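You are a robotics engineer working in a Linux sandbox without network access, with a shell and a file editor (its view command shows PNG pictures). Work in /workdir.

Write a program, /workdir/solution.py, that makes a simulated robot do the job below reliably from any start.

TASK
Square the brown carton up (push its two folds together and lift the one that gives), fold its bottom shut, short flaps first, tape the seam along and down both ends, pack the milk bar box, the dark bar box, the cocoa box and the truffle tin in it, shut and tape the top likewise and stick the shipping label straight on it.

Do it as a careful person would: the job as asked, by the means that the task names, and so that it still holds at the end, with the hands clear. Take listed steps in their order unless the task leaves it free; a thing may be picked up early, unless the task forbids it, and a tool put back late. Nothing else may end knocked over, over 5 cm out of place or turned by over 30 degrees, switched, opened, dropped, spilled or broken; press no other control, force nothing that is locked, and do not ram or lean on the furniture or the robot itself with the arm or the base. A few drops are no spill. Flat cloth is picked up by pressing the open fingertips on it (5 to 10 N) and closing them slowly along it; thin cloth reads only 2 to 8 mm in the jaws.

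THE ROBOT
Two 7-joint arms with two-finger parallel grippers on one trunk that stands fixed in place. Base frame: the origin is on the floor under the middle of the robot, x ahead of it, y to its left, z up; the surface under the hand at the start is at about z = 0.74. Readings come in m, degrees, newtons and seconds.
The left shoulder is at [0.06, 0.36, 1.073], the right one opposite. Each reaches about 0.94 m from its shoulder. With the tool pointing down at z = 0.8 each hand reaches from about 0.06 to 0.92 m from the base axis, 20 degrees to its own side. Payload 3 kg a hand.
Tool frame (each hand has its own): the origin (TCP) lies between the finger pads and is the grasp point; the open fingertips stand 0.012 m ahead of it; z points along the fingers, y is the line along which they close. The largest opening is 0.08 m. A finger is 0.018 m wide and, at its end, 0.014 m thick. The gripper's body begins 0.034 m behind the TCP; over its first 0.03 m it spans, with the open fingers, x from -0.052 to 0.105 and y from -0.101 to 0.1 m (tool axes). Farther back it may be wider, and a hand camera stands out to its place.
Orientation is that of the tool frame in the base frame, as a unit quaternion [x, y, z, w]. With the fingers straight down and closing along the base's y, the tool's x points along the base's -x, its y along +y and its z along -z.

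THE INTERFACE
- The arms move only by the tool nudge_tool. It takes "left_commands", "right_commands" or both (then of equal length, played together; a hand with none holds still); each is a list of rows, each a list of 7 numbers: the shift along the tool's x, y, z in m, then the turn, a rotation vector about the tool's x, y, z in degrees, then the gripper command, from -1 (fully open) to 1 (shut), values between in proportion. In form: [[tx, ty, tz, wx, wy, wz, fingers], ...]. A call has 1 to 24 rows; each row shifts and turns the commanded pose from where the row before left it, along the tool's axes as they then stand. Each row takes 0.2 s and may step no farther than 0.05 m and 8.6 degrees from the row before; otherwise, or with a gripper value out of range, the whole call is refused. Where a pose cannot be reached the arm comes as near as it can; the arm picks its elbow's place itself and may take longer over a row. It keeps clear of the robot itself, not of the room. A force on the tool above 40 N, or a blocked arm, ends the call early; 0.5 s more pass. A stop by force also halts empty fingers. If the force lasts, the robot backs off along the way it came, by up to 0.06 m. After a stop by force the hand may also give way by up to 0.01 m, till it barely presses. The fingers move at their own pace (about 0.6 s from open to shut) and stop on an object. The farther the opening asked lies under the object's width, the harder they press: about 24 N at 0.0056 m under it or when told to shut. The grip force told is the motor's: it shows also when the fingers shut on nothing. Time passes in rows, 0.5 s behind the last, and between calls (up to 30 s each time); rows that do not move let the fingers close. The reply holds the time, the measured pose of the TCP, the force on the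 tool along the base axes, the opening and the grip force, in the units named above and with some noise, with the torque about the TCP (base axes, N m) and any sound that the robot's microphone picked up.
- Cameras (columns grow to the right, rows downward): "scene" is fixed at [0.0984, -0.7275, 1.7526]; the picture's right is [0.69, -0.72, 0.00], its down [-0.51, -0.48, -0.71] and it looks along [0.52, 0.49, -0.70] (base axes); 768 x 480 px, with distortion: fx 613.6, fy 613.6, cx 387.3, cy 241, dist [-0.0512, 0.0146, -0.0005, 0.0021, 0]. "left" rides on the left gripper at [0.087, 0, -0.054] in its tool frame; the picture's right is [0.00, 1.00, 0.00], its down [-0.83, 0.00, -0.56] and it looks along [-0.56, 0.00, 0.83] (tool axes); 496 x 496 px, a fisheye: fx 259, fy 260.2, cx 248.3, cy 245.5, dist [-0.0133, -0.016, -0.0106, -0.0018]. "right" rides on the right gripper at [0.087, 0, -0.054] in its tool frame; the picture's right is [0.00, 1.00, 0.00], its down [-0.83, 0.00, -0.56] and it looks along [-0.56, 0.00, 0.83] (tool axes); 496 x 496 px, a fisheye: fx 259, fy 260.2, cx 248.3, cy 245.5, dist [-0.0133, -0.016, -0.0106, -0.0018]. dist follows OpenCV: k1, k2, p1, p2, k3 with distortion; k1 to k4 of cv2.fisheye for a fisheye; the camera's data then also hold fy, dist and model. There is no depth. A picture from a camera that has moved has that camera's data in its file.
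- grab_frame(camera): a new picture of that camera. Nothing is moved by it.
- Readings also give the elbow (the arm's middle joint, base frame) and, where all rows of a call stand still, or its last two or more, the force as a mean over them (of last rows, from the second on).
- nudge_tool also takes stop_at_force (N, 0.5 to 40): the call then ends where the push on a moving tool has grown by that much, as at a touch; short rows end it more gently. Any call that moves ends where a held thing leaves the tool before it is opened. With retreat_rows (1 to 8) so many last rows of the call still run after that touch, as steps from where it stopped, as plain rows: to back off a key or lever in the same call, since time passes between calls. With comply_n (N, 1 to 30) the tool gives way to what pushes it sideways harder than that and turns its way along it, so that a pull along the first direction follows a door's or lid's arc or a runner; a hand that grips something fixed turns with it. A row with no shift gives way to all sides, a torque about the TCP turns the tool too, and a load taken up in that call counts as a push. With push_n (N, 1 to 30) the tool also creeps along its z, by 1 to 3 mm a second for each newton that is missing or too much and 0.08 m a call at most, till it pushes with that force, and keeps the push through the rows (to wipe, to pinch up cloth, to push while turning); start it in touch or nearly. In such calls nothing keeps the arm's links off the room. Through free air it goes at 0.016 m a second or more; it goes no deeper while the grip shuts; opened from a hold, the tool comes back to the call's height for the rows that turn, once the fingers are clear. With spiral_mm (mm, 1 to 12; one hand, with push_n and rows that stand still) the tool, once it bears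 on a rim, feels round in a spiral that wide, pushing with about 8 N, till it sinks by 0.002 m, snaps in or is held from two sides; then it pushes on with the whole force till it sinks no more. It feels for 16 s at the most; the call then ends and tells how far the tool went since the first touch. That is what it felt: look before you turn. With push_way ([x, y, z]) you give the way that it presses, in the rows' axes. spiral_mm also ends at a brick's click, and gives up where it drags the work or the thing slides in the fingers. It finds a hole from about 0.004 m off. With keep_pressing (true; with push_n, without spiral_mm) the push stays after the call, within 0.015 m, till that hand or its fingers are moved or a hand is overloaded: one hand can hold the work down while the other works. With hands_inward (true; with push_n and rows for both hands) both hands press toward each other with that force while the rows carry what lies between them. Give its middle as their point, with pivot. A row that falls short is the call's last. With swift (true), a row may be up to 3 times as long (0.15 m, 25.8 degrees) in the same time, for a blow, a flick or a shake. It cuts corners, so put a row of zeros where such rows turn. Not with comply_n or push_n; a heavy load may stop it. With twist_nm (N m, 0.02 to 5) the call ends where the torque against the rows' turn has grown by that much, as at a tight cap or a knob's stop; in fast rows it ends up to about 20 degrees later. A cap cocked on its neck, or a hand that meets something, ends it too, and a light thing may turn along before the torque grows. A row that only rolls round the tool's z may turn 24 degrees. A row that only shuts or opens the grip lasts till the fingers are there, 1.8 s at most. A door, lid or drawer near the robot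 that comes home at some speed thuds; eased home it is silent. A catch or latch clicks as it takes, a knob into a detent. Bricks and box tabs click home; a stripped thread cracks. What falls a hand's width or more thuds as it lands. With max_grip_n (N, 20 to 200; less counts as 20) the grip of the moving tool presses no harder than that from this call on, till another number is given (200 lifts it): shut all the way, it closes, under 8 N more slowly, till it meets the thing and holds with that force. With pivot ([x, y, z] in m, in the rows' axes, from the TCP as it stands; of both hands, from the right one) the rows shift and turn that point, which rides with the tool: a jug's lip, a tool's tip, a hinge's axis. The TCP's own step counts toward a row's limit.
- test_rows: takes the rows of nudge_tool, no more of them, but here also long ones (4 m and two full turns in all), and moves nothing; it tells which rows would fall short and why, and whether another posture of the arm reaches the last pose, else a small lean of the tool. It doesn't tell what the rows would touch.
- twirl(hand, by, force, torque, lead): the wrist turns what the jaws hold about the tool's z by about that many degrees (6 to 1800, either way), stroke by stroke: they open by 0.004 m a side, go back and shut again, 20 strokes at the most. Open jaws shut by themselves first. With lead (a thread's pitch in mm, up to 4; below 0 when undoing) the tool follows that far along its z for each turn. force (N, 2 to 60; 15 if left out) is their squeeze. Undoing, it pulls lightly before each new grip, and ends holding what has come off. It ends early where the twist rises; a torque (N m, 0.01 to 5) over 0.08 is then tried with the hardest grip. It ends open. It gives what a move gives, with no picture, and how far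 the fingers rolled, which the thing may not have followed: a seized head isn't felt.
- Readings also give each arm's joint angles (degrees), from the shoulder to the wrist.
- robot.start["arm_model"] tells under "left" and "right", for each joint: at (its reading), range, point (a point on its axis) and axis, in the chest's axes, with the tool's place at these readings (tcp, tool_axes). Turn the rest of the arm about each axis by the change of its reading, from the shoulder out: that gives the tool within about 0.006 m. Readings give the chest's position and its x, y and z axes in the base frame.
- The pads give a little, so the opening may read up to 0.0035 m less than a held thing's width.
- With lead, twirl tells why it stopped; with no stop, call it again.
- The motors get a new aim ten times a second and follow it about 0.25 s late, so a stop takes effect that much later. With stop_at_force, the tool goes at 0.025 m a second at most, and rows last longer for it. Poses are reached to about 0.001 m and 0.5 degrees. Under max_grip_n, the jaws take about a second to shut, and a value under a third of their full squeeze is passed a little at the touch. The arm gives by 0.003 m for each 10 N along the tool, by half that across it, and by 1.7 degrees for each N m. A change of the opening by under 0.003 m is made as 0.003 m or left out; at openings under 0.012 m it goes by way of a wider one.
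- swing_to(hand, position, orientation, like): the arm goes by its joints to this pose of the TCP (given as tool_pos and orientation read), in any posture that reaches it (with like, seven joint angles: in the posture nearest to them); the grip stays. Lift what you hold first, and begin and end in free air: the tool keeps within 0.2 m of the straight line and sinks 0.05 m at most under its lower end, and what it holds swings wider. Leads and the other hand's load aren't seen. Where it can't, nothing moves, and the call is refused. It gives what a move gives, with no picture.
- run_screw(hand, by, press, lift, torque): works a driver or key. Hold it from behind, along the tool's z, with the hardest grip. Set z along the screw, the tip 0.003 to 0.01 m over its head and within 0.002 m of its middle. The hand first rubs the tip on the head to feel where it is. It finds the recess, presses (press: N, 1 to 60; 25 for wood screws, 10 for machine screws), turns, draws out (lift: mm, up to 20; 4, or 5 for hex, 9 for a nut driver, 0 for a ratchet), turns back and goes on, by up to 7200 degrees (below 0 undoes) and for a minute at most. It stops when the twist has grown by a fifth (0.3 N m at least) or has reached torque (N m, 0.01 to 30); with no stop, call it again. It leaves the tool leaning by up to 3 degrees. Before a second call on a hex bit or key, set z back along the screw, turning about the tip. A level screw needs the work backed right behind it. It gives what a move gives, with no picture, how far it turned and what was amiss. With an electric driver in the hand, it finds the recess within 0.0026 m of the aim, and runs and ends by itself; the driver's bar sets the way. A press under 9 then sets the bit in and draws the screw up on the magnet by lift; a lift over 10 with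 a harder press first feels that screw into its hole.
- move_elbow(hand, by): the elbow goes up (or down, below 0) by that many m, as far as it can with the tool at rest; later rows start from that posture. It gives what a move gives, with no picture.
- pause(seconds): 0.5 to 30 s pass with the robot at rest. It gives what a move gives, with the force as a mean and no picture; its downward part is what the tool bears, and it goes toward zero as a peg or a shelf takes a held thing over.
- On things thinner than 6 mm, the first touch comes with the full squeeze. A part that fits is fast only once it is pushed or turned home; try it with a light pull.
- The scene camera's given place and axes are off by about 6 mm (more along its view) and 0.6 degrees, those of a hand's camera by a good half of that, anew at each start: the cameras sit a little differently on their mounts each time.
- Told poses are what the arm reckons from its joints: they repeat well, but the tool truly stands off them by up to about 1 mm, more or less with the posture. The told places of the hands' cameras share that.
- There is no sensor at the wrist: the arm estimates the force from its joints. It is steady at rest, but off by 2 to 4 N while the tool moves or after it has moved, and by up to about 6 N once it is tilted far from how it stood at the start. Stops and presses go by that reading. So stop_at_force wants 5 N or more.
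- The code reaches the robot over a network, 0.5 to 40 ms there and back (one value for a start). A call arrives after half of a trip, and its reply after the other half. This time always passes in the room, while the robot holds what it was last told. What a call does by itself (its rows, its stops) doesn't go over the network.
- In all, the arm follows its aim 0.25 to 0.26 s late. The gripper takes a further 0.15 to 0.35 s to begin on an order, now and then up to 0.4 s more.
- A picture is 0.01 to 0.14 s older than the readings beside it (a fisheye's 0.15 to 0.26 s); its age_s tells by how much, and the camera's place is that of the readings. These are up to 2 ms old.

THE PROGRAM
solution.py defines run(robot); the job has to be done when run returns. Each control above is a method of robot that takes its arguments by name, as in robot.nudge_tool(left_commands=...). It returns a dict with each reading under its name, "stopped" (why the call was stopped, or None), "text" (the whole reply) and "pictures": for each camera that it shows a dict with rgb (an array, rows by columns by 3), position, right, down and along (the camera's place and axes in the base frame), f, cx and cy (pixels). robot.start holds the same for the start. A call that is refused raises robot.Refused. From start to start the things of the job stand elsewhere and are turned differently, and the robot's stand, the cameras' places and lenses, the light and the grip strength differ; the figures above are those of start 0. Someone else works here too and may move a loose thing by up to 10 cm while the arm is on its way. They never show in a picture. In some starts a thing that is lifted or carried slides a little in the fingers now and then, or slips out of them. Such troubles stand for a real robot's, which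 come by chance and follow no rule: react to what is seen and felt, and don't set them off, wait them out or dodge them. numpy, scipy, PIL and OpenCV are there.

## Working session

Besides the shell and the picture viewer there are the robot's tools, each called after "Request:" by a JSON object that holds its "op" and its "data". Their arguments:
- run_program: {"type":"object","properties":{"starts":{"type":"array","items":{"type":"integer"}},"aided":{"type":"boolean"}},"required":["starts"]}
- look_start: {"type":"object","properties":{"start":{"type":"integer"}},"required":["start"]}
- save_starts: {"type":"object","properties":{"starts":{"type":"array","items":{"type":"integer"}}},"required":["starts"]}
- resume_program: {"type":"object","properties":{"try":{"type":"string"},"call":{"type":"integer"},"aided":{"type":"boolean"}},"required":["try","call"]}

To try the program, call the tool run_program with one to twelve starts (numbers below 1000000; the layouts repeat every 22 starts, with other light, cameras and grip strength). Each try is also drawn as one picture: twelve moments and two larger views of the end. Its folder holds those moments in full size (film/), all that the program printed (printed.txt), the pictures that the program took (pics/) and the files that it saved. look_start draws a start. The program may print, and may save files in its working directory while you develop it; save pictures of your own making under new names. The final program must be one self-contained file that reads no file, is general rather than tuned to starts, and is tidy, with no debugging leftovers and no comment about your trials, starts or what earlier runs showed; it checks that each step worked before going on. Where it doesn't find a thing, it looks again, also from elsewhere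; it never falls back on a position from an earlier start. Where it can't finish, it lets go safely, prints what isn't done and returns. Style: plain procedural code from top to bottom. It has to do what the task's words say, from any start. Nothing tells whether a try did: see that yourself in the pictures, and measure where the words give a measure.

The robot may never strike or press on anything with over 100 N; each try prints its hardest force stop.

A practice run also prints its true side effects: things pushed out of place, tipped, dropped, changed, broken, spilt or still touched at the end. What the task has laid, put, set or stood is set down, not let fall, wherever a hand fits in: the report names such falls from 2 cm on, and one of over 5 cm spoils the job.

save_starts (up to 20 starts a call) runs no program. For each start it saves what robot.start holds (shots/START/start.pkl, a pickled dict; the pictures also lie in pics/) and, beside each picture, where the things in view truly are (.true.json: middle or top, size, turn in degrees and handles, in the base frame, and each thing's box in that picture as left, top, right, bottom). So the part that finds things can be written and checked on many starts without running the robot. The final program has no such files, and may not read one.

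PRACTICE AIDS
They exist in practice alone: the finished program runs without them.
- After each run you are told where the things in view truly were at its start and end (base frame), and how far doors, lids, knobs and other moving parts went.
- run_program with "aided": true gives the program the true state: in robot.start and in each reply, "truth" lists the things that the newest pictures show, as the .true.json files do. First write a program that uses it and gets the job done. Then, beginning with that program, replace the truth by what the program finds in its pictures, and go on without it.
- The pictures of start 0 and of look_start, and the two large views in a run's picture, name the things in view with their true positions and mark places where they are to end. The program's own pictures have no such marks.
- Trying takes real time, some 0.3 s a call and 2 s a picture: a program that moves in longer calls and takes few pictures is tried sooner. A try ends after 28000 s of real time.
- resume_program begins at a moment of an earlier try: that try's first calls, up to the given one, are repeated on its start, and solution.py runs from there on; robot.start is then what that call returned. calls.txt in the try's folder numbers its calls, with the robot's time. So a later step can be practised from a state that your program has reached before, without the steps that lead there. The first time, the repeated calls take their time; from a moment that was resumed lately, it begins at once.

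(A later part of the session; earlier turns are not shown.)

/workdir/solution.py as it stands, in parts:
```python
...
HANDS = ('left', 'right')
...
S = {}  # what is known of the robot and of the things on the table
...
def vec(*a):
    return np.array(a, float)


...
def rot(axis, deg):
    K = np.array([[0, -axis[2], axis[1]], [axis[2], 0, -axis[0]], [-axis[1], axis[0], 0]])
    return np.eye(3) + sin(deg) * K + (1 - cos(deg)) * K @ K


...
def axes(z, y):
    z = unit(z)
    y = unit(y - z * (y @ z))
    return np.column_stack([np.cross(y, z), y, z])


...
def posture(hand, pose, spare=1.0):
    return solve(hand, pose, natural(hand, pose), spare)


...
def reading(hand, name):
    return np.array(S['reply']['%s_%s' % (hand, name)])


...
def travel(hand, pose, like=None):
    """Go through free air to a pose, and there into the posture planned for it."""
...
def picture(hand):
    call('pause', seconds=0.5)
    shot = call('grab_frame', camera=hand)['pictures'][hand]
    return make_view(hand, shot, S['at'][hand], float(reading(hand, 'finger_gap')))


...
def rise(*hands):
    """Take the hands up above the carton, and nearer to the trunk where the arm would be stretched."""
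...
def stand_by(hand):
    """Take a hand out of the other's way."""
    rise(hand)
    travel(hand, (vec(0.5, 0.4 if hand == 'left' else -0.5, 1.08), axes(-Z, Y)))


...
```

View /tmp/endm.png

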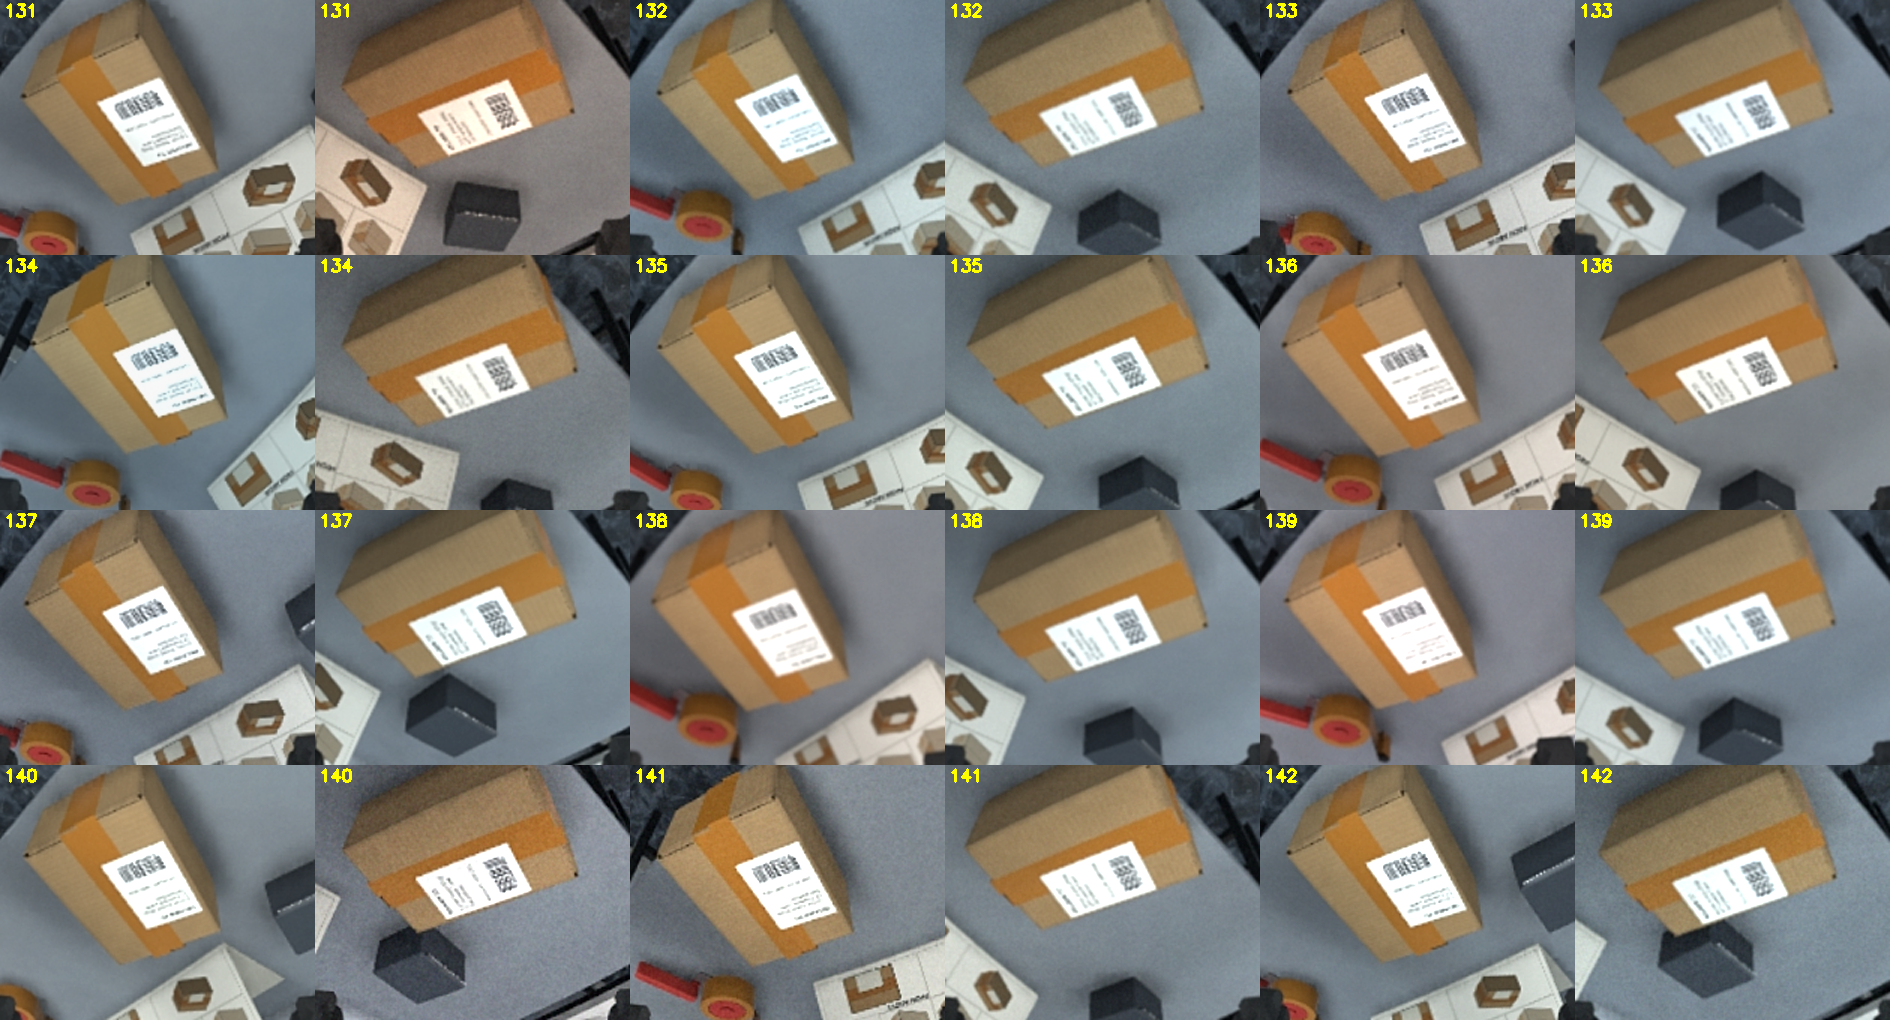

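View /workdir/pics/m.png

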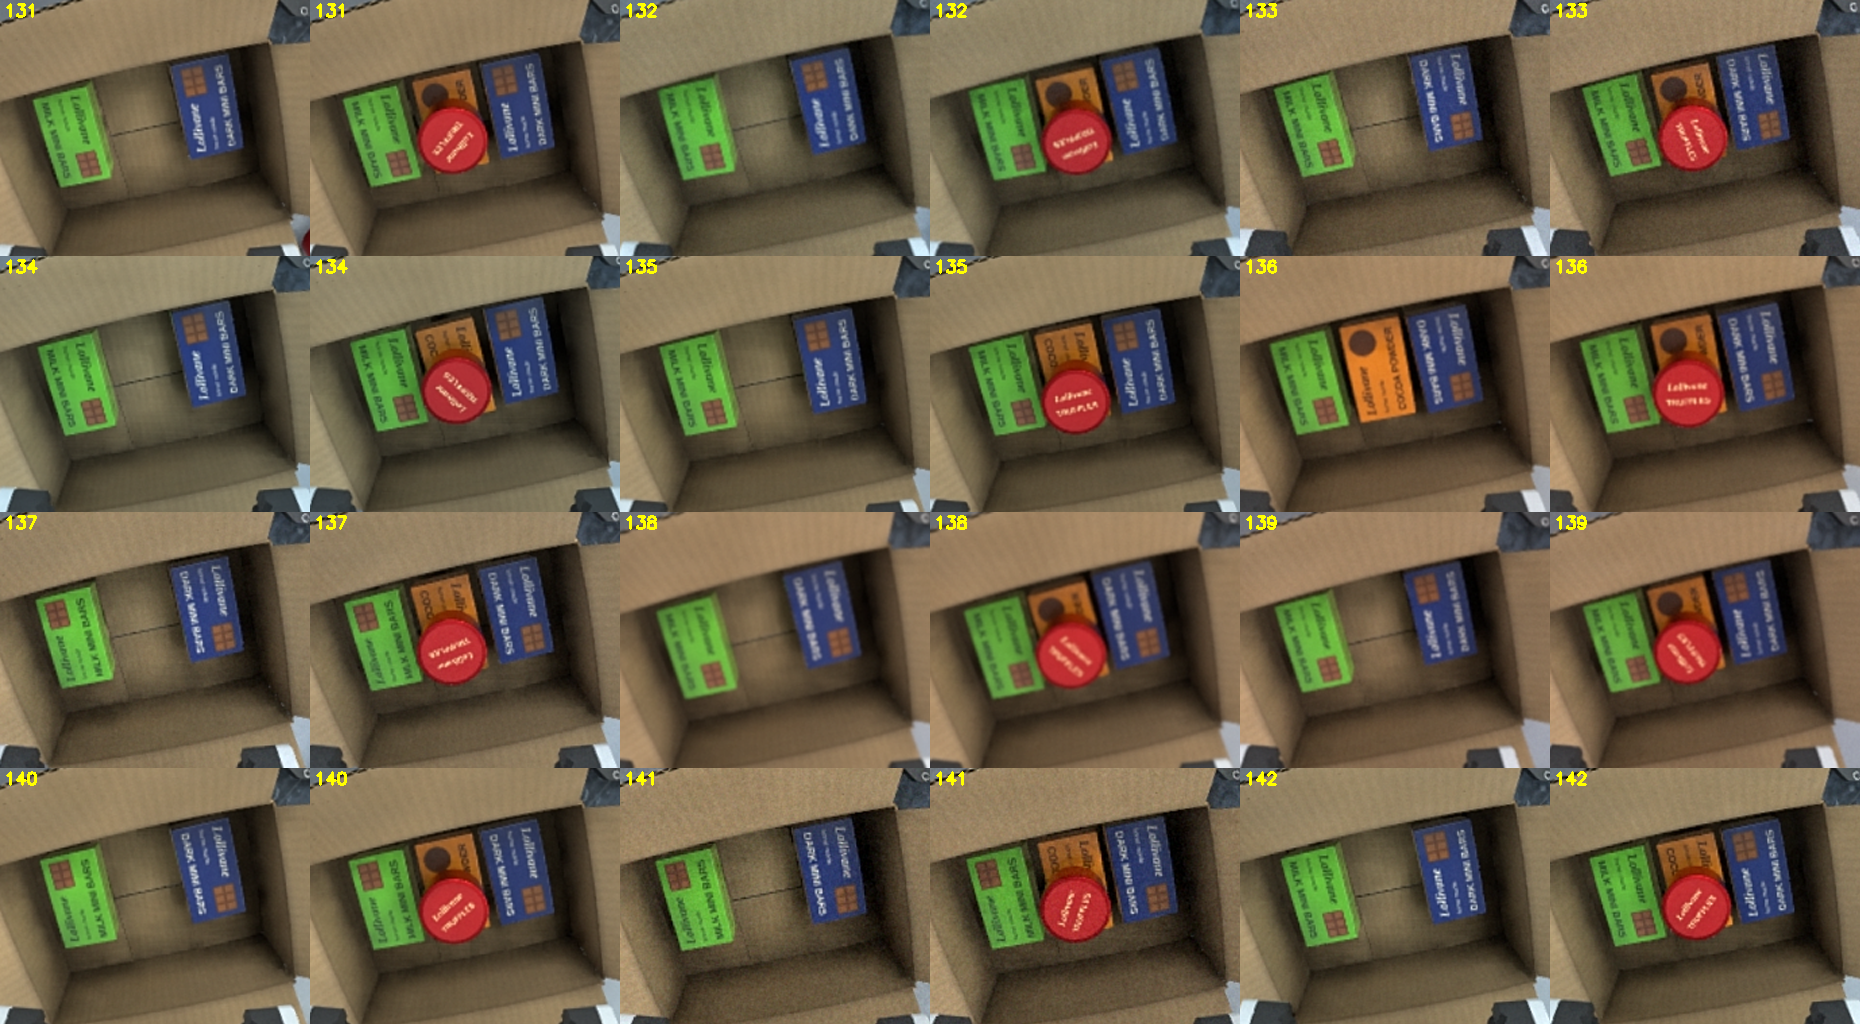

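```bash
cd /workdir && ls -d */119_start* 2>/dev/null | head -20; d=$(ls -d */119_start131); ls $d; for t in */119_start*; do echo $t; tail -1 $t/calls.txt | cut -c1-200; done; sed -n 1,200p src/core.py
```

```text
runs/119_start131
runs/119_start132
runs/119_start133
runs/119_start134
runs/119_start135
runs/119_start136
runs/119_start137
runs/119_start138
runs/119_start139
runs/119_start140
runs/119_start141
runs/119_start142
calls.txt
film
film.png
pics
printed.txt
solution.py
runs/119_start131
612 1078.7 s grab_frame
runs/119_start132
638 1091.1 s grab_frame
runs/119_start133
628 1085.2 s grab_frame
runs/119_start134
601 1036.2 s grab_frame
runs/119_start135
635 1105.3 s grab_frame
runs/119_start136
841 1407.9 s grab_frame
runs/119_start137
729 1226.0 s grab_frame
runs/119_start138
684 1166.7 s grab_frame
runs/119_start139
636 1101.7 s grab_frame
runs/119_start140
602 1051.7 s grab_frame
runs/119_start141
635 1069.1 s grab_frame
runs/119_start142
620 1088.2 s grab_frame
"""Erect a flat carton, tape its bottom, pack four goods, tape its top and label it."""
import math
import re

import cv2
import numpy as np
from scipy.ndimage import map_coordinates
from scipy.optimize import least_squares
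from scipy.spatial.transform import Rotation

X, Y, Z = np.eye(3)
HANDS = ('left', 'right')
TABLE = 0.74
S = {}  # what is known of the robot and of the things on the table


class Trouble(Exception):
    """A step did not go as planned."""


def expect(condition, complaint):
    if not condition:
        raise Trouble(complaint)


# ---------------------------------------------------------------- poses: (place, axes)

def vec(*a):
    return np.array(a, float)


def unit(v):
    return v / np.linalg.norm(v, axis=-1, keepdims=True)


def sin(deg):
    return math.sin(math.radians(deg))


def cos(deg):
    return math.cos(math.radians(deg))


def rot(axis, deg):
    K = np.array([[0, -axis[2], axis[1]], [axis[2], 0, -axis[0]], [-axis[1], axis[0], 0]])
    return np.eye(3) + sin(deg) * K + (1 - cos(deg)) * K @ K


def turn_between(A, B):
    """Rotation vector in degrees, in A's axes, that turns A into B."""
    return np.degrees(Rotation.from_matrix(A.T @ B).as_rotvec())


def axes(z, y):
    z = unit(z)
    y = unit(y - z * (y @ z))
    return np.column_stack([np.cross(y, z), y, z])


def on(frame, pose):
    return frame[0] + frame[1] @ pose[0], frame[1] @ pose[1]


def shifted(pose, by):
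    return pose[0] + by, pose[1]


def backed(pose, by):
    return shifted(pose, -by * pose[1][:, 2])


def at_height(pose, z):
    return vec(pose[0][0], pose[0][1], z), pose[1]


def upright(place, z=TABLE):
    """The frame of a thing at place = (x, y, yaw)."""
    return vec(place[0], place[1], z), rot(Z, place[2])


def blend(a, b, k):
    turn = Rotation.from_rotvec(np.radians(turn_between(a[1], b[1])) * k).as_matrix()
    return a[0] + (b[0] - a[0]) * k, a[1] @ turn


def span(a, b, step):
    return np.linspace(a, b, math.ceil(abs(b - a) / step) + 1)


def grid(*ranges):
    return np.stack(np.meshgrid(*ranges, indexing='ij'), -1).reshape(-1, len(ranges))


# ---------------------------------------------------------------- the arms' kinematics

def forward(hand, q):
    """The tool's pose, and the joints' points and axes, at the joint angles q."""
    model = S['model'][hand]
    R, t, points, lines = np.eye(3), S['chest'], [], []
    for angle, point, axis in zip(q - model['at'], model['point'], unit(model['axis'])):
        points.append(R @ point + t)
        lines.append(R @ axis)
        turn = rot(axis, angle)
        t, R = t + R @ (point - turn @ point), R @ turn
    return (R @ model['tcp'] + t, R @ model['tool_axes'].T), np.array(points), np.array(lines)


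def solve(hand, pose, seed, spare=1.0):
    """Joint angles near the seed that reach the pose with room to spare, or None."""
    low, high = S['model'][hand]['range'].T + spare * np.array([(5, 5, 5, 26, 5, 5, 28), (-5, -5, -5, -6, -5, -5, -22)])
    q = np.clip(seed, low, high)
    for _ in range(40):
        (p, R), points, lines = forward(hand, q)
        miss = np.r_[pose[0] - p, 0.3 * Rotation.from_matrix(pose[1] @ R.T).as_rotvec()]
        if np.linalg.norm(miss) < 5e-4:
            return q
        J = np.vstack([np.cross(lines, p - points).T, 0.3 * lines.T])
        for _ in range(2):
            dq = np.degrees(J.T @ np.linalg.solve(J @ J.T + 2e-4 * np.eye(6), miss))
            J = J * ~((dq < 0) & (q <= low) | (dq > 0) & (q >= high))
        q = np.clip(q + dq * min(1, 20 / (np.abs(dq).max() + 1e-9)), low, high)
    return None


def natural(hand, pose):
    """A first guess at the joint angles for a hand that points roughly down."""
    mirror = 1 if hand == 'left' else -1
    reach = pose[0] - S['chest'] - S['model'][hand]['point'][0]
    bearing = mirror * math.degrees(math.atan2(reach[1], reach[0]))
    roll = mirror * math.degrees(math.atan2(-pose[1][1, 0], -pose[1][0, 0])) - bearing
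    return vec(-bearing, 30, 0, 100, 0, 55, (roll + 225) % 360 - 225)


def posture(hand, pose, spare=1.0):
    return solve(hand, pose, natural(hand, pose), spare)


# ---------------------------------------------------------------- moving

def call(name, **arguments):
    """Use one of the robot's controls and note what it tells."""
    try:
        reply = getattr(S['robot'], name)(**arguments)
    except S['robot'].Refused as refusal:
        raise Trouble('%s was refused: %s' % (name, refusal))
    note(reply)
    return reply


def note(reply):
    S['heard'] += ' '.join(re.findall(r'heard:.*', reply['text']))
    if 'left_tool_pos' in reply:
        S['reply'] = reply
        for hand in HANDS:
            S['at'][hand] = vec(*reply[hand + '_tool_pos']), Rotation.from_quat(reply[hand + '_orientation']).as_matrix()
    log_reply(reply)  # DEV


def reading(hand, name):
    return np.array(S['reply']['%s_%s' % (hand, name)])


def go(left=None, right=None, step=0.045, turn=8.0, touch=None, misses=12):
    """Lead the hands through their lists of poses, in step with each other.

    With touch (N) the move ends at such a contact; the result tells whether it ran to its end.
    It goes on past so many poses that the arms miss by a little."""
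    ways = {hand: [S['aim'][hand]] + list(way) for hand, way in zip(HANDS, (left, right)) if way}
    stations = []
    for leg in zip(*[zip(way, way[1:]) for way in ways.values()]):
        count = max(max(np.linalg.norm(b[0] - a[0]) / step, np.linalg.norm(turn_between(a[1], b[1])) / turn) for a, b in leg)
        count = max(1, math.ceil(count - 1e-6))
        stations += [{hand: blend(a, b, (i + 1) / count) for hand, (a, b) in zip(ways, leg)} for i in range(count)]
    while stations:
        rows = {}
        for hand in ways:
            poses = [S['aim'][hand]] + [station[hand] for station in stations[:24]]
            jaws = float(np.clip(1 - S['jaws'][hand] / 0.04, -1, 1))
            rows[hand + '_commands'] = [[*map(float, a[1].T @ (b[0] - a[0])), *map(float, turn_between(a[1], b[1])), jaws]
                                        for a, b in zip(poses, poses[1:])]
        reply = call('nudge_tool', **rows, **({'stop_at_force': touch} if touch else {}))
        short = re.search(r'out of reach.*?row (\d+)', reply['text'])
        if not reply['stopped'] and not short:
            S['aim'].update(stations[:24][-1])
            stations = stations[24:]
            continue
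        S['aim'].update({hand: S['at'][hand] for hand in ways})
        if reply['stopped']:
            expect(touch and 'as was asked' in reply['stopped'], 'a move was stopped: %s' % reply['stopped'])
            return False
        row = int(short.group(1))
        off = max(np.linalg.norm(stations[row - 1][hand][0] - S['at'][hand][0]) for hand in ways)
        expect(misses and off < 0.012, 'a pose is out of reach')
        rest = {hand: [station[hand] for station in stations[row:]] for hand in ways}
        return go(**rest, step=step, turn=turn, touch=touch, misses=misses - 1) if stations[row:] else True
    return True


def go_one(hand, *way, **options):
    return go(**{hand: way}, **options)
```

```bash
cd /workdir && cat dev/endm.py; tail -120 solution.py
```

```text
import sys,glob,json,os
import numpy as np, cv2
run=sys.argv[1]
tiles=[]
for d in sorted(glob.glob('/workdir/runs/%s_start*'%run),key=lambda s:int(s.split('start')[-1])):
    pics=sorted(glob.glob(d+'/pics/*.png'),key=lambda s:int(os.path.basename(s).split('_')[0]))
    row=[]
    for p in pics[-2:]:
        im=cv2.imread(p); h,w=im.shape[:2]
        c=im[h//2-85:h//2+85,w//2-105:w//2+105]
        c=cv2.resize(c,None,fx=1.5,fy=1.5,interpolation=cv2.INTER_CUBIC)
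        c=np.clip(c*(150/np.percentile(c,80)),0,255).astype(np.uint8)
        cv2.putText(c,d.split('start')[-1],(4,16),0,0.55,(0,255,255),2)
        row.append(c)
    tiles.append(np.hstack(row))
while len(tiles)%3: tiles.append(tiles[0]*0)
cv2.imwrite('/tmp/endm.png',np.vstack([np.hstack(tiles[i:i+3]) for i in range(0,len(tiles),3)]))
    go_one('left', label_pinch(frame, -0.09, 0.007, 40))
    settle('left')
    go_one('left', label_pinch(frame, -0.051, 0.007, 40), step=0.01)
    S['jaws']['left'] = 0.018
    go_one('left', label_pinch(frame, -0.041, 0.02, 40), step=0.002)
    set_jaws(left=0)
    go_one('left', label_pinch(frame, -0.036, 0.067, 40), label_pinch(frame, -0.03, 0.12, 40), step=0.005)
    go_one('left', label_pinch(frame, -0.06, 0.17, 40))


def stick_label():
    """Lay the label along the left long flap, pin its far end, let go of the near one and press all of it on."""
    def dab(along, height, lean=0):
        R = rot(Y, lean) @ axes(-Z, -Y)
        return on(frame, (vec(along, 0, height + 0.009 * sin(lean)) - 0.012 * R[:, 2], R))

    take_label()
    frame = on(box_frame(), (vec(0, 0.036, 0.0528), np.eye(3)))
    go_one('left', label_pinch(frame, -0.011, 0.13, 40))
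    settle('left')
    go_one('left', *[label_pinch(frame, *way) for way in ((-0.011, 0.08, 40), (-0.028, 0.06, 45), (-0.039, 0.033, 50))], step=0.005)
    S['jaws']['right'] = 0.04
    travel('right', shifted(dab(0.05, 0.1, 10), -0.2 * frame[1][:, 1]))
    go_one('right', dab(0.06, 0.05, 12), dab(0.04, 0.01, 12), step=0.03)
    go_one('right', dab(0.04, -0.005, 12), step=0.003)
    set_jaws(left=0.02)
    go_one('left', label_pinch(frame, -0.055, 0.033, 50), step=0.004)
    go_one('left', label_pinch(frame, -0.09, 0.04, 50), step=0.004)
    go_one('left', shifted(label_pinch(frame, -0.1, 0.06, 50), 0.2 * frame[1][:, 1]))
    stand_by('left')
    go_one('right', dab(0.04, 0.008, 12), dab(0.03, 0.03))
    for along in span(0.028, -0.046, 0.019):
        go_one('right', dab(along, 0.012), dab(along, -0.005), dab(along, -0.005), dab(along, 0.012), step=0.004)
    place = vec(*frame[0][:2], S['box']['place'][2])
    seen = watch('the label on the carton', frame[0], lambda views: find_stuck_label(views, place))
    expect(near(seen, place, 0.02, 8), 'the label is not straight')


# ---------------------------------------------------------------- the job

def survey():
    """Each hand looks round from above its side of the table, to check its camera and to find the things."""
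    go(**{hand: [at_height(S['aim'][hand], 1.08)] for hand in HANDS})
    views = {hand: [] for hand in HANDS}
    for hand, side, point in (('right', -1, vec(0.62, -0.42, 1.13)), ('left', 1, vec(0.62, 0.12, 1.13))):
        for bearing, tilt in ((0, 12), (60, 30), (-60, 30), (0, 42)):
            travel(hand, camera_pose(point, side * bearing, tilt, 0))
            views[hand].append(picture(hand))
        calibrate(views[hand], [])
    lying, S['gun'] = find_lying(views['right'] + views['left'], None, 2), find_gun(views['right'])
    S['goods'] = {name: find_good(views['left'], name) for name in GOODS}
    flat = 'board', lambda x: lying_shape(np.r_[x, 1.5]), lying and lying[0]
    calibrate(views['right'], [flat, ('red', gun_shape(0), S['gun'] and S['gun'][0])])
    calibrate(views['left'], [flat] + [(GOOD_TINTS[name], good_shape(name), S['goods'][name]) for name in GOODS])
    S['lying'], S['edges'], S['label'] = lying or S['lying'], find_edges(views['left']), find_label(views['left'])
    if lying is None:
        look_at_carton()
    look_at_gun()
    S['gun_home'] = S['gun'][0]
    if S['label'] is None:
        look_at_label()


def let_go():
    """After a mishap: take both hands clear of the work, and set down what they still carry."""
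    for hand in HANDS:
        pose = S['aim'][hand]
        if hand in S['loads']:
            go_one(hand, shifted(pose, 0.06 * Z), step=0.02)
        elif pose[0][2] < TABLE + S['ceiling'] + 0.03:
            set_jaws(**{hand: S['jaws'][hand] or 0.04})
            go_one(hand, backed(pose, 0.03), step=0.02)
    rise(*HANDS)
    for hand, pose in list(S['loads'].items()):
        if reading(hand, 'finger_gap') > 0.01:
            stand_by('left' if hand == 'right' else 'right')
            go_one(hand, shifted(S['aim'][hand], (pose[0][1] - S['aim'][hand][0][1]) * 0.6 * Y))
            travel(hand, above(pose))
            set_down(hand, pose)
    S['loads'] = {}


def attempt(step, *arguments):
    """Do a step; where it goes wrong, let go, look at the carton anew and try again. Tells whether it got done."""
    troubles, S['repeats'] = [], 0
    while len(troubles) < 8:
        try:
            if troubles:
                let_go()
                look_at_carton()
            step(*arguments)
            return True
        except (Trouble, ValueError, cv2.error) as trouble:  # also a fit to a picture that breaks down
            print('%s: %s' % (step.__name__, trouble))
            S['repeats'] = troubles.count(str(trouble))
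            troubles.append(str(trouble))
    return False


def run(robot):
    S.update(robot=robot, chest=vec(*robot.start['chest position']), at={}, heard='', jaws=dict(left=0.08, right=0.08), loads={},
             mounts={hand: (np.zeros(3), np.eye(3)) for hand in HANDS}, greys={}, ceiling=0.08, squeeze=0.0145, lying=(None, 2),
             halves={name: half_size(name) for name in GOODS}, astray=set(),
             box={'place': STANDING_PLACE, 'a': 50, 'floored': False, 'flaps': np.zeros(4)})
    S['model'] = {hand: {key: np.array(value) for key, value in robot.start['arm_model'][hand].items()} for hand in HANDS}
    note(robot.start)
    S['aim'] = dict(S['at'])
    job = [('finding the things', survey), ('making room', make_room),
           ('opening the carton', erect), ('squaring it up', set_square),
           ('folding the short bottom flaps', fold_short_flaps), ('folding the long bottom flaps', fold_long_flaps),
           ('taping the bottom', tape_seam), ('turning the carton over', turn_over), ('opening its top', open_top),
           *[('packing the ' + name, pack, name) for name in GOODS],
           ('folding the short top flaps', fold_short_flaps), ('sliding the carton back', slide_carton, SHUT_PLACE),
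           ('folding the long top flaps', fold_long_flaps), ('taping the top', tape_seam), ('sticking the label on', stick_label)]
    for i, (_, *step) in enumerate(job):
        if not attempt(*step):
            attempt(let_go)
            print('Not done: %s.' % ', '.join(what for what, *_ in job[i:]))
            return
    print('The carton is packed, taped and labelled.')
```

```bash
cd /workdir && grep -n "^def camera_pose" -A14 solution.py; grep -n "^def travel" -A32 solution.py; grep -n "^def picture" -A22 solution.py; grep -n "^def stand_by" -A8 solution.py; grep -n "_PLACE" solution.py | head; cat runs/119_start131/printed.txt | tail -5; cat runs/119_start136/printed.txt;  cat runs/119_start137/printed.txt
```

```text
240:def camera_pose(target, bearing, tilt, distance):
241-    """The tool's pose that has its camera look at the target along a bearing, tilted up from straight down."""
242-    level = rot(Z, bearing)
243-    along = level @ vec(sin(tilt), 0, -cos(tilt))
244-    R = axes(along, level @ Y) @ axes(vec(-0.56, 0, 0.83), Y).T
245-    return target - along * distance - R @ vec(0.087, 0, -0.054), R
246-
247-
248-def aim_camera(hand, target, bearing, tilt, distance):
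249-    """Have a hand's camera look at the target from this direction, or from the nearest one that the arm reaches."""
250-    for swing, lean in sorted(grid(range(-45, 46, 15), (0, -8, 8)), key=np.linalg.norm):
251-        pose = camera_pose(target, bearing + swing, tilt + lean, distance)
252-        if posture(hand, pose, 0.4) is not None:
253-            break
254-    travel(hand, pose)
228:def travel(hand, pose, like=None):
229-    """Go through free air to a pose, and there into the posture planned for it."""
230-    way, goal = route(hand, pose, like)
231-    go_one(hand, *way)
232-    if np.abs(goal - reading(hand, 'joint angles')).max() > (25 if like else 50):
233-        reply = call('swing_to', hand=hand, position=pose[0].tolist(), like=goal.tolist(),
234-                     orientation=Rotation.from_matrix(pose[1]).as_quat().tolist())
235-        S['aim'][hand] = S['at'][hand]
236-        expect(not reply['stopped'], 'a swing was stopped: %s' % reply['stopped'])
237-    S['aim'][hand] = S['at'][hand]
238-
239-
240-def camera_pose(target, bearing, tilt, distance):
241-    """The tool's pose that has its camera look at the target along a bearing, tilted up from straight down."""
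242-    level = rot(Z, bearing)
243-    along = level @ vec(sin(tilt), 0, -cos(tilt))
244-    R = axes(along, level @ Y) @ axes(vec(-0.56, 0, 0.83), Y).T
245-    return target - along * distance - R @ vec(0.087, 0, -0.054), R
246-
247-
248-def aim_camera(hand, target, bearing, tilt, distance):
249-    """Have a hand's camera look at the target from this direction, or from the nearest one that the arm reaches."""
250-    for swing, lean in sorted(grid(range(-45, 46, 15), (0, -8, 8)), key=np.linalg.norm):
251-        pose = camera_pose(target, bearing + swing, tilt + lean, distance)
252-        if posture(hand, pose, 0.4) is not None:
253-            break
254-    travel(hand, pose)
255-
256-
257-# ---------------------------------------------------------------- pictures
258-
259-# A colour's hue and its spread in degrees, its least saturation, and a mix of red, green and blue that shows its edges.
260-TINTS = {'board': (60, 28, 0.2, (1, 0, -1)), 'orange': (55, 22, 0.55, (1, 0, -1)), 'green': (116, 25, 0.45, (0, 1, -1)),
341:def picture(hand):
342-    call('pause', seconds=0.5)
343-    shot = call('grab_frame', camera=hand)['pictures'][hand]
344-    return make_view(hand, shot, S['at'][hand], float(reading(hand, 'finger_gap')))
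345-
346-
347-def tinted(view, tint):
348-    """Where a view has this colour, and a signal whose steepest fall marks the colour's edge."""
349-    if tint not in view['tints']:
350-        rgb = cv2.GaussianBlur(view['rgb'], (0, 0), 0.8)
351-        if tint == 'white':
352-            signal = cv2.morphologyEx(rgb.min(2), cv2.MORPH_CLOSE, np.ones((7, 7)))
353-            mask = signal > 1.3
354-        else:
355-            hue, spread, least, mix = TINTS[tint]
356-            a, b = np.moveaxis(-np.diff(np.log(rgb + 0.05)), 2, 0)
357-            mask = (np.hypot(a, b) > least) & (a * cos(hue) + b * sin(hue) > np.hypot(a, b) * cos(spread))
358-            signal = rgb @ np.float32(mix)
359-        view['tints'][tint] = mask * view['free'], signal
360-    return view['tints'][tint]
361-
362-
363-# ---------------------------------------------------------------- fitting shapes to pictures
736:def stand_by(hand):
737-    """Take a hand out of the other's way."""
738-    rise(hand)
739-    travel(hand, (vec(0.5, 0.4 if hand == 'left' else -0.5, 1.08), axes(-Z, Y)))
740-
741-
742-def holds(hand, gap):
743-    return abs(reading(hand, 'finger_gap') - gap) < 0.004
744-
698:FLAT_PLACE = vec(0.65, -0.21, 5)
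699:LYING_PLACE = vec(0.68, -0.22, 30)
700:STANDING_PLACE = vec(0.67, -0.215, -45)
701:SHUT_PLACE = vec(0.685, -0.2, -18)
702:TURNED_PLACE = vec(0.65, -0.19, -5)
703:PACK_PLACE = vec(0.64, -0.163, -35)
704:ASIDE_PLACE = vec(0.65, -0.27, -35)
872:    goal = beside_feeder(LYING_PLACE)
909:    start, end = lying_frame(place, a), upright(STANDING_PLACE, TABLE + 0.126)
921:        R = rot(Z, (STANDING_PLACE[2] + 90 - place[2]) * k) @ rot(start[1][:, 0], -90 * k) @ start[1]
The carton is packed, taped and labelled.
erect: a move was stopped: stopped in row 13 (left hand): the force on the tool passed its limit at 40 N (the readings are from after the stop); the commanded pose is now the measured one
tape_seam: the tape does not hold all along
pack: a move was stopped: stopped in row 11 (left hand): the held thing left the tool; the commanded pose is now the measured one
The carton is packed, taped and labelled.
make_room: a move was stopped: stopped in row 5 (left hand): the force on the tool passed its limit at 40 N (the readings are from after the stop); the commanded pose is now the measured one
erect: a move was stopped: stopped in row 11 (right hand): the force on the tool passed its limit at 40 N (the readings are from after the stop); the commanded pose is now the measured one
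tape_seam: the tape does not hold all along
The carton is packed, taped and labelled.
```

```bash
cd /workdir && python3 - <<'E'
s=open('/tmp/solution_119.py').read()
i=s.index("    job = [('finding the things'")
s=s[:i]+'''    for hand in HANDS:
        S['jaws'][hand] = float(reading(hand, 'finger_gap'))
    S['ceiling'] = 0.12
    stand_by('left')
    rise('right')
    for p, b in ((vec(0.83, -0.27, 0.93), -18), (vec(0.82, -0.3, 0.95), -40), (vec(0.8, -0.33, 0.95), -60)):
        R = rot(Z, b) @ axes(-Z, -Y)
        if posture('right', (p, R), 0.3) is None:
            print('no posture', p)
            continue
        try:
            travel('right', (p, R))
        except Trouble as t:
            print(t)
        picture('right')
        print('took', p, S['at']['right'][0])
        break
'''
open('solution.py','w').write(s)
E
grep -n "^def route" -A26 solution.py; grep -n "^def rise" -A8 solution.py
```

```text
219:def route(hand, pose, like=None):
220-    """Poses on a straight way to this one that turn the way round that the wrist allows, and the joint angles at its end."""
221-    goal = posture(hand, pose, 0.4) if like is None else solve(hand, pose, vec(*like), 0.4)
222-    expect(goal is not None, 'the %s arm cannot reach a pose' % hand)
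223-    q, p = reading(hand, 'joint angles'), S['aim'][hand][0]
224-    shares = np.linspace(0, 1, 2 + int(np.abs(goal - q).max() / 20))[1:-1]
225-    return [(p + (pose[0] - p) * k, forward(hand, q + (goal - q) * k)[0][1]) for k in shares] + [pose], goal
226-
227-
228-def travel(hand, pose, like=None):
229-    """Go through free air to a pose, and there into the posture planned for it."""
230-    way, goal = route(hand, pose, like)
231-    go_one(hand, *way)
232-    if np.abs(goal - reading(hand, 'joint angles')).max() > (25 if like else 50):
233-        reply = call('swing_to', hand=hand, position=pose[0].tolist(), like=goal.tolist(),
234-                     orientation=Rotation.from_matrix(pose[1]).as_quat().tolist())
235-        S['aim'][hand] = S['at'][hand]
236-        expect(not reply['stopped'], 'a swing was stopped: %s' % reply['stopped'])
237-    S['aim'][hand] = S['at'][hand]
238-
239-
240-def camera_pose(target, bearing, tilt, distance):
241-    """The tool's pose that has its camera look at the target along a bearing, tilted up from straight down."""
242-    level = rot(Z, bearing)
243-    along = level @ vec(sin(tilt), 0, -cos(tilt))
244-    R = axes(along, level @ Y) @ axes(vec(-0.56, 0, 0.83), Y).T
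245-    return target - along * distance - R @ vec(0.087, 0, -0.054), R
726:def rise(*hands):
727-    """Take the hands up above the carton, and nearer to the trunk where the arm would be stretched."""
728-    tops = {hand: at_height(S['aim'][hand], max(TABLE + S['ceiling'] + 0.03, S['aim'][hand][0][2])) for hand in hands}
729-    for hand in hands:
730-        for _ in range(6):
731-            if solve(hand, tops[hand], reading(hand, 'joint angles'), 0) is None:
732-                tops[hand] = shifted(tops[hand], -0.015 * X)
733-    go(**{hand: [top] for hand, top in tops.items()})
734-
```

Request:
{"op": "resume_program", "data": {"try": "119_start131", "call": 612}}

```text
start 131: the program ran to its end; ended at 1089 s after 6 calls; force stops 0; side effects: none; picture: runs/120_start131/film.png
truly, at the start (base frame, m): brown carton middle [0.643, -0.232, 0.742], turned -84.0 degrees; milk bar box middle [0.619, -0.013, 0.758], turned 150.0 degrees; brown carton inside top [0.599, -0.237, 0.818], turned -84.0 degrees; dark bar box middle [0.741, -0.025, 0.758], turned -29.0 degrees; cocoa box middle [0.723, 0.104, 0.758], turned -75.0 degrees; truffle tin middle [0.608, 0.106, 0.758], turned -150.0 degrees; shipping label middle [0.873, 0.044, 0.815], turned -59.0 degrees; brown carton front bottom flap middle [0.555, -0.241, 0.742], turned to 0.0 degrees (shut 90.0, open 0.0); brown carton left bottom flap middle [0.555, -0.206, 0.748], turned to 0.0 degrees (shut 90.0, open 0.0); brown carton back bottom flap middle [0.57, -0.391, 0.751], turned to 0.0 degrees (shut 90.0, open 0.0); brown carton left wall middle [0.64, -0.198, 0.748], turned to 2.0 degrees (shut 90.0, open 0.0); brown carton back wall middle [0.658, -0.382, 0.751],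 turned to 178.0 degrees (shut 90.0, open 0.0); brown carton right bottom flap middle [0.577, -0.425, 0.744], turned to -0.0 degrees (shut 90.0, open 0.0); brown carton right wall middle [0.662, -0.417, 0.744], turned to 2.0 degrees (shut 90.0, open 0.0); brown carton left top flap middle [0.724, -0.189, 0.748], turned to 0.0 degrees (shut 90.0, open 0.0); brown carton front top flap middle [0.732, -0.224, 0.742], turned to 0.0 degrees (shut 90.0, open 0.0)
truly, at the end (base frame, m): brown carton middle [0.664, -0.271, 0.792], turned 161.0 degrees; milk bar box middle [0.742, -0.234, 0.765], turned 71.0 degrees; brown carton inside top [0.689, -0.198, 0.748], turned 161.0 degrees; dark bar box middle [0.62, -0.195, 0.765], turned -108.0 degrees; cocoa box middle [0.681, -0.212, 0.761], turned -109.0 degrees; truffle tin middle [0.683, -0.208, 0.798], turned 20.0 degrees; shipping label middle [0.693, -0.163, 0.845], turned -109.0 degrees; brown carton left top flap middle [0.755, -0.222, 0.839], turned to 89.9 degrees (shut 90.0, open 0.0); brown carton left wall middle [0.792, -0.233, 0.792], turned to 87.5 degrees (shut 90.0, open 0.0); brown carton front top flap middle [0.676, -0.235, 0.843], turned to 90.2 degrees (shut 90.0, open 0.0); brown carton back top flap middle [0.695, -0.16, 0.843], turned to 90.2 degrees (shut 90.0, open 0.0); brown carton left bottom flap middle [0.755, -0.222, 0.745], turned to 89.7 degrees (shut 90.0, open 0.0); carton leaflet middle [1.028, -0.257, 0.873], turned -89.0 degrees; brown carton back wall middle [0.707, -0.123, 0.792], turned to 92.5 degrees (shut 90.0, open 0.0); brown carton front bottom flap middle [0.676, -0.235, 0.742], turned to 90.0 degrees (shut 90.0, open 0.0); brown carton right top flap middle [0.616, -0.172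, 0.839], turned to 89.9 degrees (shut 90.0, open 0.0)
truly, parts that move: brown carton front bottom flap turns from 90 (shut) to 0 (open) degrees: 0 at the start, -61.4 to 90.3 on the way, 90 at the end; brown carton left bottom flap turns from 90 (shut) to 0 (open) degrees: 0 at the start, 0 to 124.2 on the way, 89.7 at the end; brown carton back bottom flap turns from 90 (shut) to 0 (open) degrees: 0 at the start, -61.3 to 90.3 on the way, 90 at the end; brown carton left wall turns from 90 (shut) to 0 (open) degrees: 2 at the start, 2 to 134 on the way, 87.5 at the end; brown carton back wall turns from 90 (shut) to 0 (open) degrees: 178 at the start, 46 to 178 on the way, 92.5 at the end; brown carton right bottom flap turns from 90 (shut) to 0 (open) degrees: -0 at the start, -0 to 130.3 on the way, 89.7 at the end; brown carton right wall turns from 90 (shut) to 0 (open) degrees: 2 at the start, 2 to 134 on the way, 87.5 at the end; brown carton left top flap turns from 90 (shut) to 0 (open) degrees: 0 at the start, -88.2 to 130.7 on the way, 89.9 at the end
took [ 0.83 -0.27  0.93] [ 0.8309 -0.2709  0.9303]
```

```bash
cd /workdir && ls runs/120_start131/pics | tail -3
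```

```text
670_right.png
676_right.json
676_right.png
```

Request:
{"op": "resume_program", "data": {"try": "119_start136", "call": 841}}

```text
start 136: the program ran to its end; ended at 1418 s after 6 calls; force stops 1, the hardest at 40 N; side effects: none; picture: runs/121_start136/film.png
truly, at the start (base frame, m): brown carton middle [0.692, -0.07, 0.742], turned -80.0 degrees; milk bar box middle [0.613, 0.117, 0.758], turned 86.0 degrees; brown carton inside top [0.648, -0.077, 0.818], turned -80.0 degrees; dark bar box middle [0.792, 0.14, 0.758], turned -97.0 degrees; cocoa box middle [0.827, 0.309, 0.758], turned -117.0 degrees; truffle tin middle [0.641, 0.265, 0.758], turned -91.0 degrees; shipping label middle [0.927, 0.165, 0.815], turned -89.0 degrees; brown carton back bottom flap middle [0.63, -0.233, 0.751], turned to 0.0 degrees (shut 90.0, open 0.0); brown carton right bottom flap middle [0.64, -0.266, 0.744], turned to -0.0 degrees (shut 90.0, open 0.0); brown carton back wall middle [0.718, -0.217, 0.751], turned to 178.0 degrees (shut 90.0, open 0.0); brown carton right wall middle [0.724, -0.252, 0.744], turned to 2.0 degrees (shut 90.0, open 0.0); brown carton front bottom flap middle [0.604, -0.085, 0.742], turned to 0.0 degrees (shut 90.0, open 0.0); brown carton left bottom flap middle [0.602, -0.05, 0.748], turned to 0.0 degrees (shut 90.0, open 0.0); brown carton back top flap middle [0.805, -0.202, 0.751], turned to 0.0 degrees (shut 90.0, open 0.0); brown carton left wall middle [0.686, -0.035, 0.748], turned to 2.0 degrees (shut 90.0, open 0.0); brown carton front top flap middle [0.779, -0.054, 0.742], turned to 0.0 degrees (shut 90.0, open 0.0)
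truly, at the end (base frame, m): brown carton middle [0.665, -0.27, 0.792], turned 161.0 degrees; milk bar box middle [0.741, -0.233, 0.765], turned 70.0 degrees; brown carton inside top [0.69, -0.197, 0.748], turned 161.0 degrees; dark bar box middle [0.625, -0.188, 0.765], turned 73.0 degrees; cocoa box middle [0.682, -0.21, 0.761], turned -111.0 degrees; truffle tin middle [0.689, -0.201, 0.798], turned 152.0 degrees; shipping label middle [0.7, -0.161, 0.845], turned -109.0 degrees; brown carton left top flap middle [0.756, -0.221, 0.839], turned to 89.9 degrees (shut 90.0, open 0.0); brown carton left wall middle [0.793, -0.232, 0.792], turned to 87.7 degrees (shut 90.0, open 0.0); brown carton front top flap middle [0.677, -0.233, 0.843], turned to 90.2 degrees (shut 90.0, open 0.0); brown carton back top flap middle [0.697, -0.159, 0.843], turned to 90.2 degrees (shut 90.0, open 0.0); brown carton left bottom flap middle [0.756, -0.221, 0.745], turned to 89.7 degrees (shut 90.0, open 0.0); brown carton back wall middle [0.709, -0.122, 0.792], turned to 92.3 degrees (shut 90.0, open 0.0); brown carton front bottom flap middle [0.677, -0.233, 0.742], turned to 90.0 degrees (shut 90.0, open 0.0); brown carton back bottom flap middle [0.697, -0.159, 0.742], turned to 90.0 degrees (shut 90.0, open 0.0); red tape gun middle [0.812, -0.492, 0.769], turned 7.0 degrees
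truly, parts that move: brown carton back bottom flap turns from 90 (shut) to 0 (open) degrees: 0 at the start, -61.6 to 90.3 on the way, 90 at the end; brown carton right bottom flap turns from 90 (shut) to 0 (open) degrees: -0 at the start, -0 to 129.8 on the way, 89.7 at the end; brown carton back wall turns from 90 (shut) to 0 (open) degrees: 178 at the start, 46.1 to 178 on the way, 92.3 at the end; brown carton right wall turns from 90 (shut) to 0 (open) degrees: 2 at the start, 2 to 133.9 on the way, 87.7 at the end; brown carton front bottom flap turns from 90 (shut) to 0 (open) degrees: 0 at the start, -61.5 to 90.3 on the way, 90 at the end; brown carton left bottom flap turns from 90 (shut) to 0 (open) degrees: 0 at the start, 0 to 121.9 on the way, 89.7 at the end; brown carton back top flap turns from 90 (shut) to 0 (open) degrees: 0 at the start, -61.5 to 90.3 on the way, 90.2 at the end; brown carton left wall turns from 90 (shut) to 0 (open) degrees: 2 at the start, 2 to 133.9 on the way, 87.7 at the end
took [ 0.83 -0.27  0.93] [ 0.8294 -0.2705  0.9297]
```

Request:
{"op": "resume_program", "data": {"try": "119_start139", "call": 636}}

```text
start 139: the program ran to its end; ended at 1112 s after 6 calls; force stops 0; side effects: none; picture: runs/122_start139/film.png
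truly, at the start (base frame, m): brown carton middle [0.66, -0.052, 0.742], turned -94.0 degrees; milk bar box middle [0.664, 0.132, 0.758], turned 174.0 degrees; brown carton inside top [0.616, -0.049, 0.818], turned -94.0 degrees; dark bar box middle [0.644, 0.29, 0.758], turned 138.0 degrees; cocoa box middle [0.781, 0.165, 0.758], turned -86.0 degrees; truffle tin middle [0.908, 0.221, 0.758], turned 83.0 degrees; shipping label middle [0.891, 0.073, 0.815], turned -84.0 degrees; brown carton back wall middle [0.649, -0.202, 0.751], turned to 178.0 degrees (shut 90.0, open 0.0); brown carton back bottom flap middle [0.561, -0.196, 0.751], turned to 0.0 degrees (shut 90.0, open 0.0); brown carton back top flap middle [0.738, -0.208, 0.751], turned to 0.0 degrees (shut 90.0, open 0.0); brown carton front bottom flap middle [0.572, -0.046, 0.742], turned to 0.0 degrees (shut 90.0, open 0.0); brown carton left wall middle [0.663, -0.017, 0.748], turned to 2.0 degrees (shut 90.0, open 0.0); brown carton left bottom flap middle [0.578, -0.011, 0.748], turned to 0.0 degrees (shut 90.0, open 0.0); brown carton front top flap middle [0.749, -0.059, 0.742], turned to 0.0 degrees (shut 90.0, open 0.0); brown carton left top flap middle [0.747, -0.023, 0.748], turned to 0.0 degrees (shut 90.0, open 0.0); red tape gun middle [0.781, -0.487, 0.769], turned 22.0 degrees
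truly, at the end (base frame, m): brown carton middle [0.664, -0.27, 0.792], turned 161.0 degrees; milk bar box middle [0.739, -0.235, 0.765], turned 70.0 degrees; brown carton inside top [0.69, -0.197, 0.748], turned 161.0 degrees; dark bar box middle [0.621, -0.194, 0.765], turned -108.0 degrees; cocoa box middle [0.68, -0.212, 0.761], turned -109.0 degrees; truffle tin middle [0.685, -0.204, 0.798], turned -86.0 degrees; shipping label middle [0.701, -0.162, 0.845], turned -109.0 degrees; brown carton left top flap middle [0.757, -0.222, 0.839], turned to 89.9 degrees (shut 90.0, open 0.0); brown carton left wall middle [0.793, -0.233, 0.792], turned to 88.4 degrees (shut 90.0, open 0.0); brown carton front top flap middle [0.677, -0.234, 0.843], turned to 90.2 degrees (shut 90.0, open 0.0); brown carton back top flap middle [0.699, -0.159, 0.843], turned to 90.2 degrees (shut 90.0, open 0.0); brown carton left bottom flap middle [0.757, -0.222, 0.745], turned to 89.7 degrees (shut 90.0, open 0.0); brown carton back wall middle [0.711, -0.123, 0.792], turned to 91.6 degrees (shut 90.0, open 0.0); brown carton front bottom flap middle [0.677, -0.234, 0.742], turned to 90.0 degrees (shut 90.0, open 0.0); brown carton back bottom flap middle [0.699, -0.159, 0.742], turned to 90.0 degrees (shut 90.0, open 0.0); red tape gun middle [0.778, -0.486, 0.769], turned 23.0 degrees
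truly, parts that move: brown carton back wall turns from 90 (shut) to 0 (open) degrees: 178 at the start, 45.7 to 178 on the way, 91.6 at the end; brown carton back bottom flap turns from 90 (shut) to 0 (open) degrees: 0 at the start, -61.5 to 90.3 on the way, 90 at the end; brown carton back top flap turns from 90 (shut) to 0 (open) degrees: 0 at the start, -61.3 to 90.3 on the way, 90.2 at the end; brown carton front bottom flap turns from 90 (shut) to 0 (open) degrees: 0 at the start, -61.2 to 90.3 on the way, 90 at the end; brown carton left wall turns from 90 (shut) to 0 (open) degrees: 2 at the start, 2 to 134.3 on the way, 88.4 at the end; brown carton left bottom flap turns from 90 (shut) to 0 (open) degrees: 0 at the start, 0 to 121.5 on the way, 89.7 at the end; brown carton front top flap turns from 90 (shut) to 0 (open) degrees: 0 at the start, -79.2 to 90.3 on the way, 90.2 at the end; brown carton left top flap turns from 90 (shut) to 0 (open) degrees: 0 at the start, -88.9 to 128.9 on the way, 89.9 at the end
took [ 0.83 -0.27  0.93] [ 0.8306 -0.2703  0.9309]
```

```bash
cd /workdir && cp solution.py /tmp/farend.py && cp /tmp/solution_119.py solution.py && python3 - <<'E'
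import glob,os,cv2,numpy as np
t=[]
for d in ('120_start131','121_start136','122_start139'):
    p=sorted(glob.glob('runs/%s/pics/*_right.png'%d),key=lambda s:int(os.path.basename(s).split('_')[0]))[-1]
    im=cv2.imread(p)[60:380,110:390]
    im=cv2.resize(im,None,fx=2.2,fy=2.2,interpolation=cv2.INTER_CUBIC)
    im=np.clip(im*(150/np.percentile(im,80)),0,255).astype(np.uint8)
    cv2.putText(im,d,(4,20),0,0.7,(0,255,255),2)
    t.append(im)
cv2.imwrite('/tmp/far.png',np.hstack(t))
E
```

```text
(no output)
```

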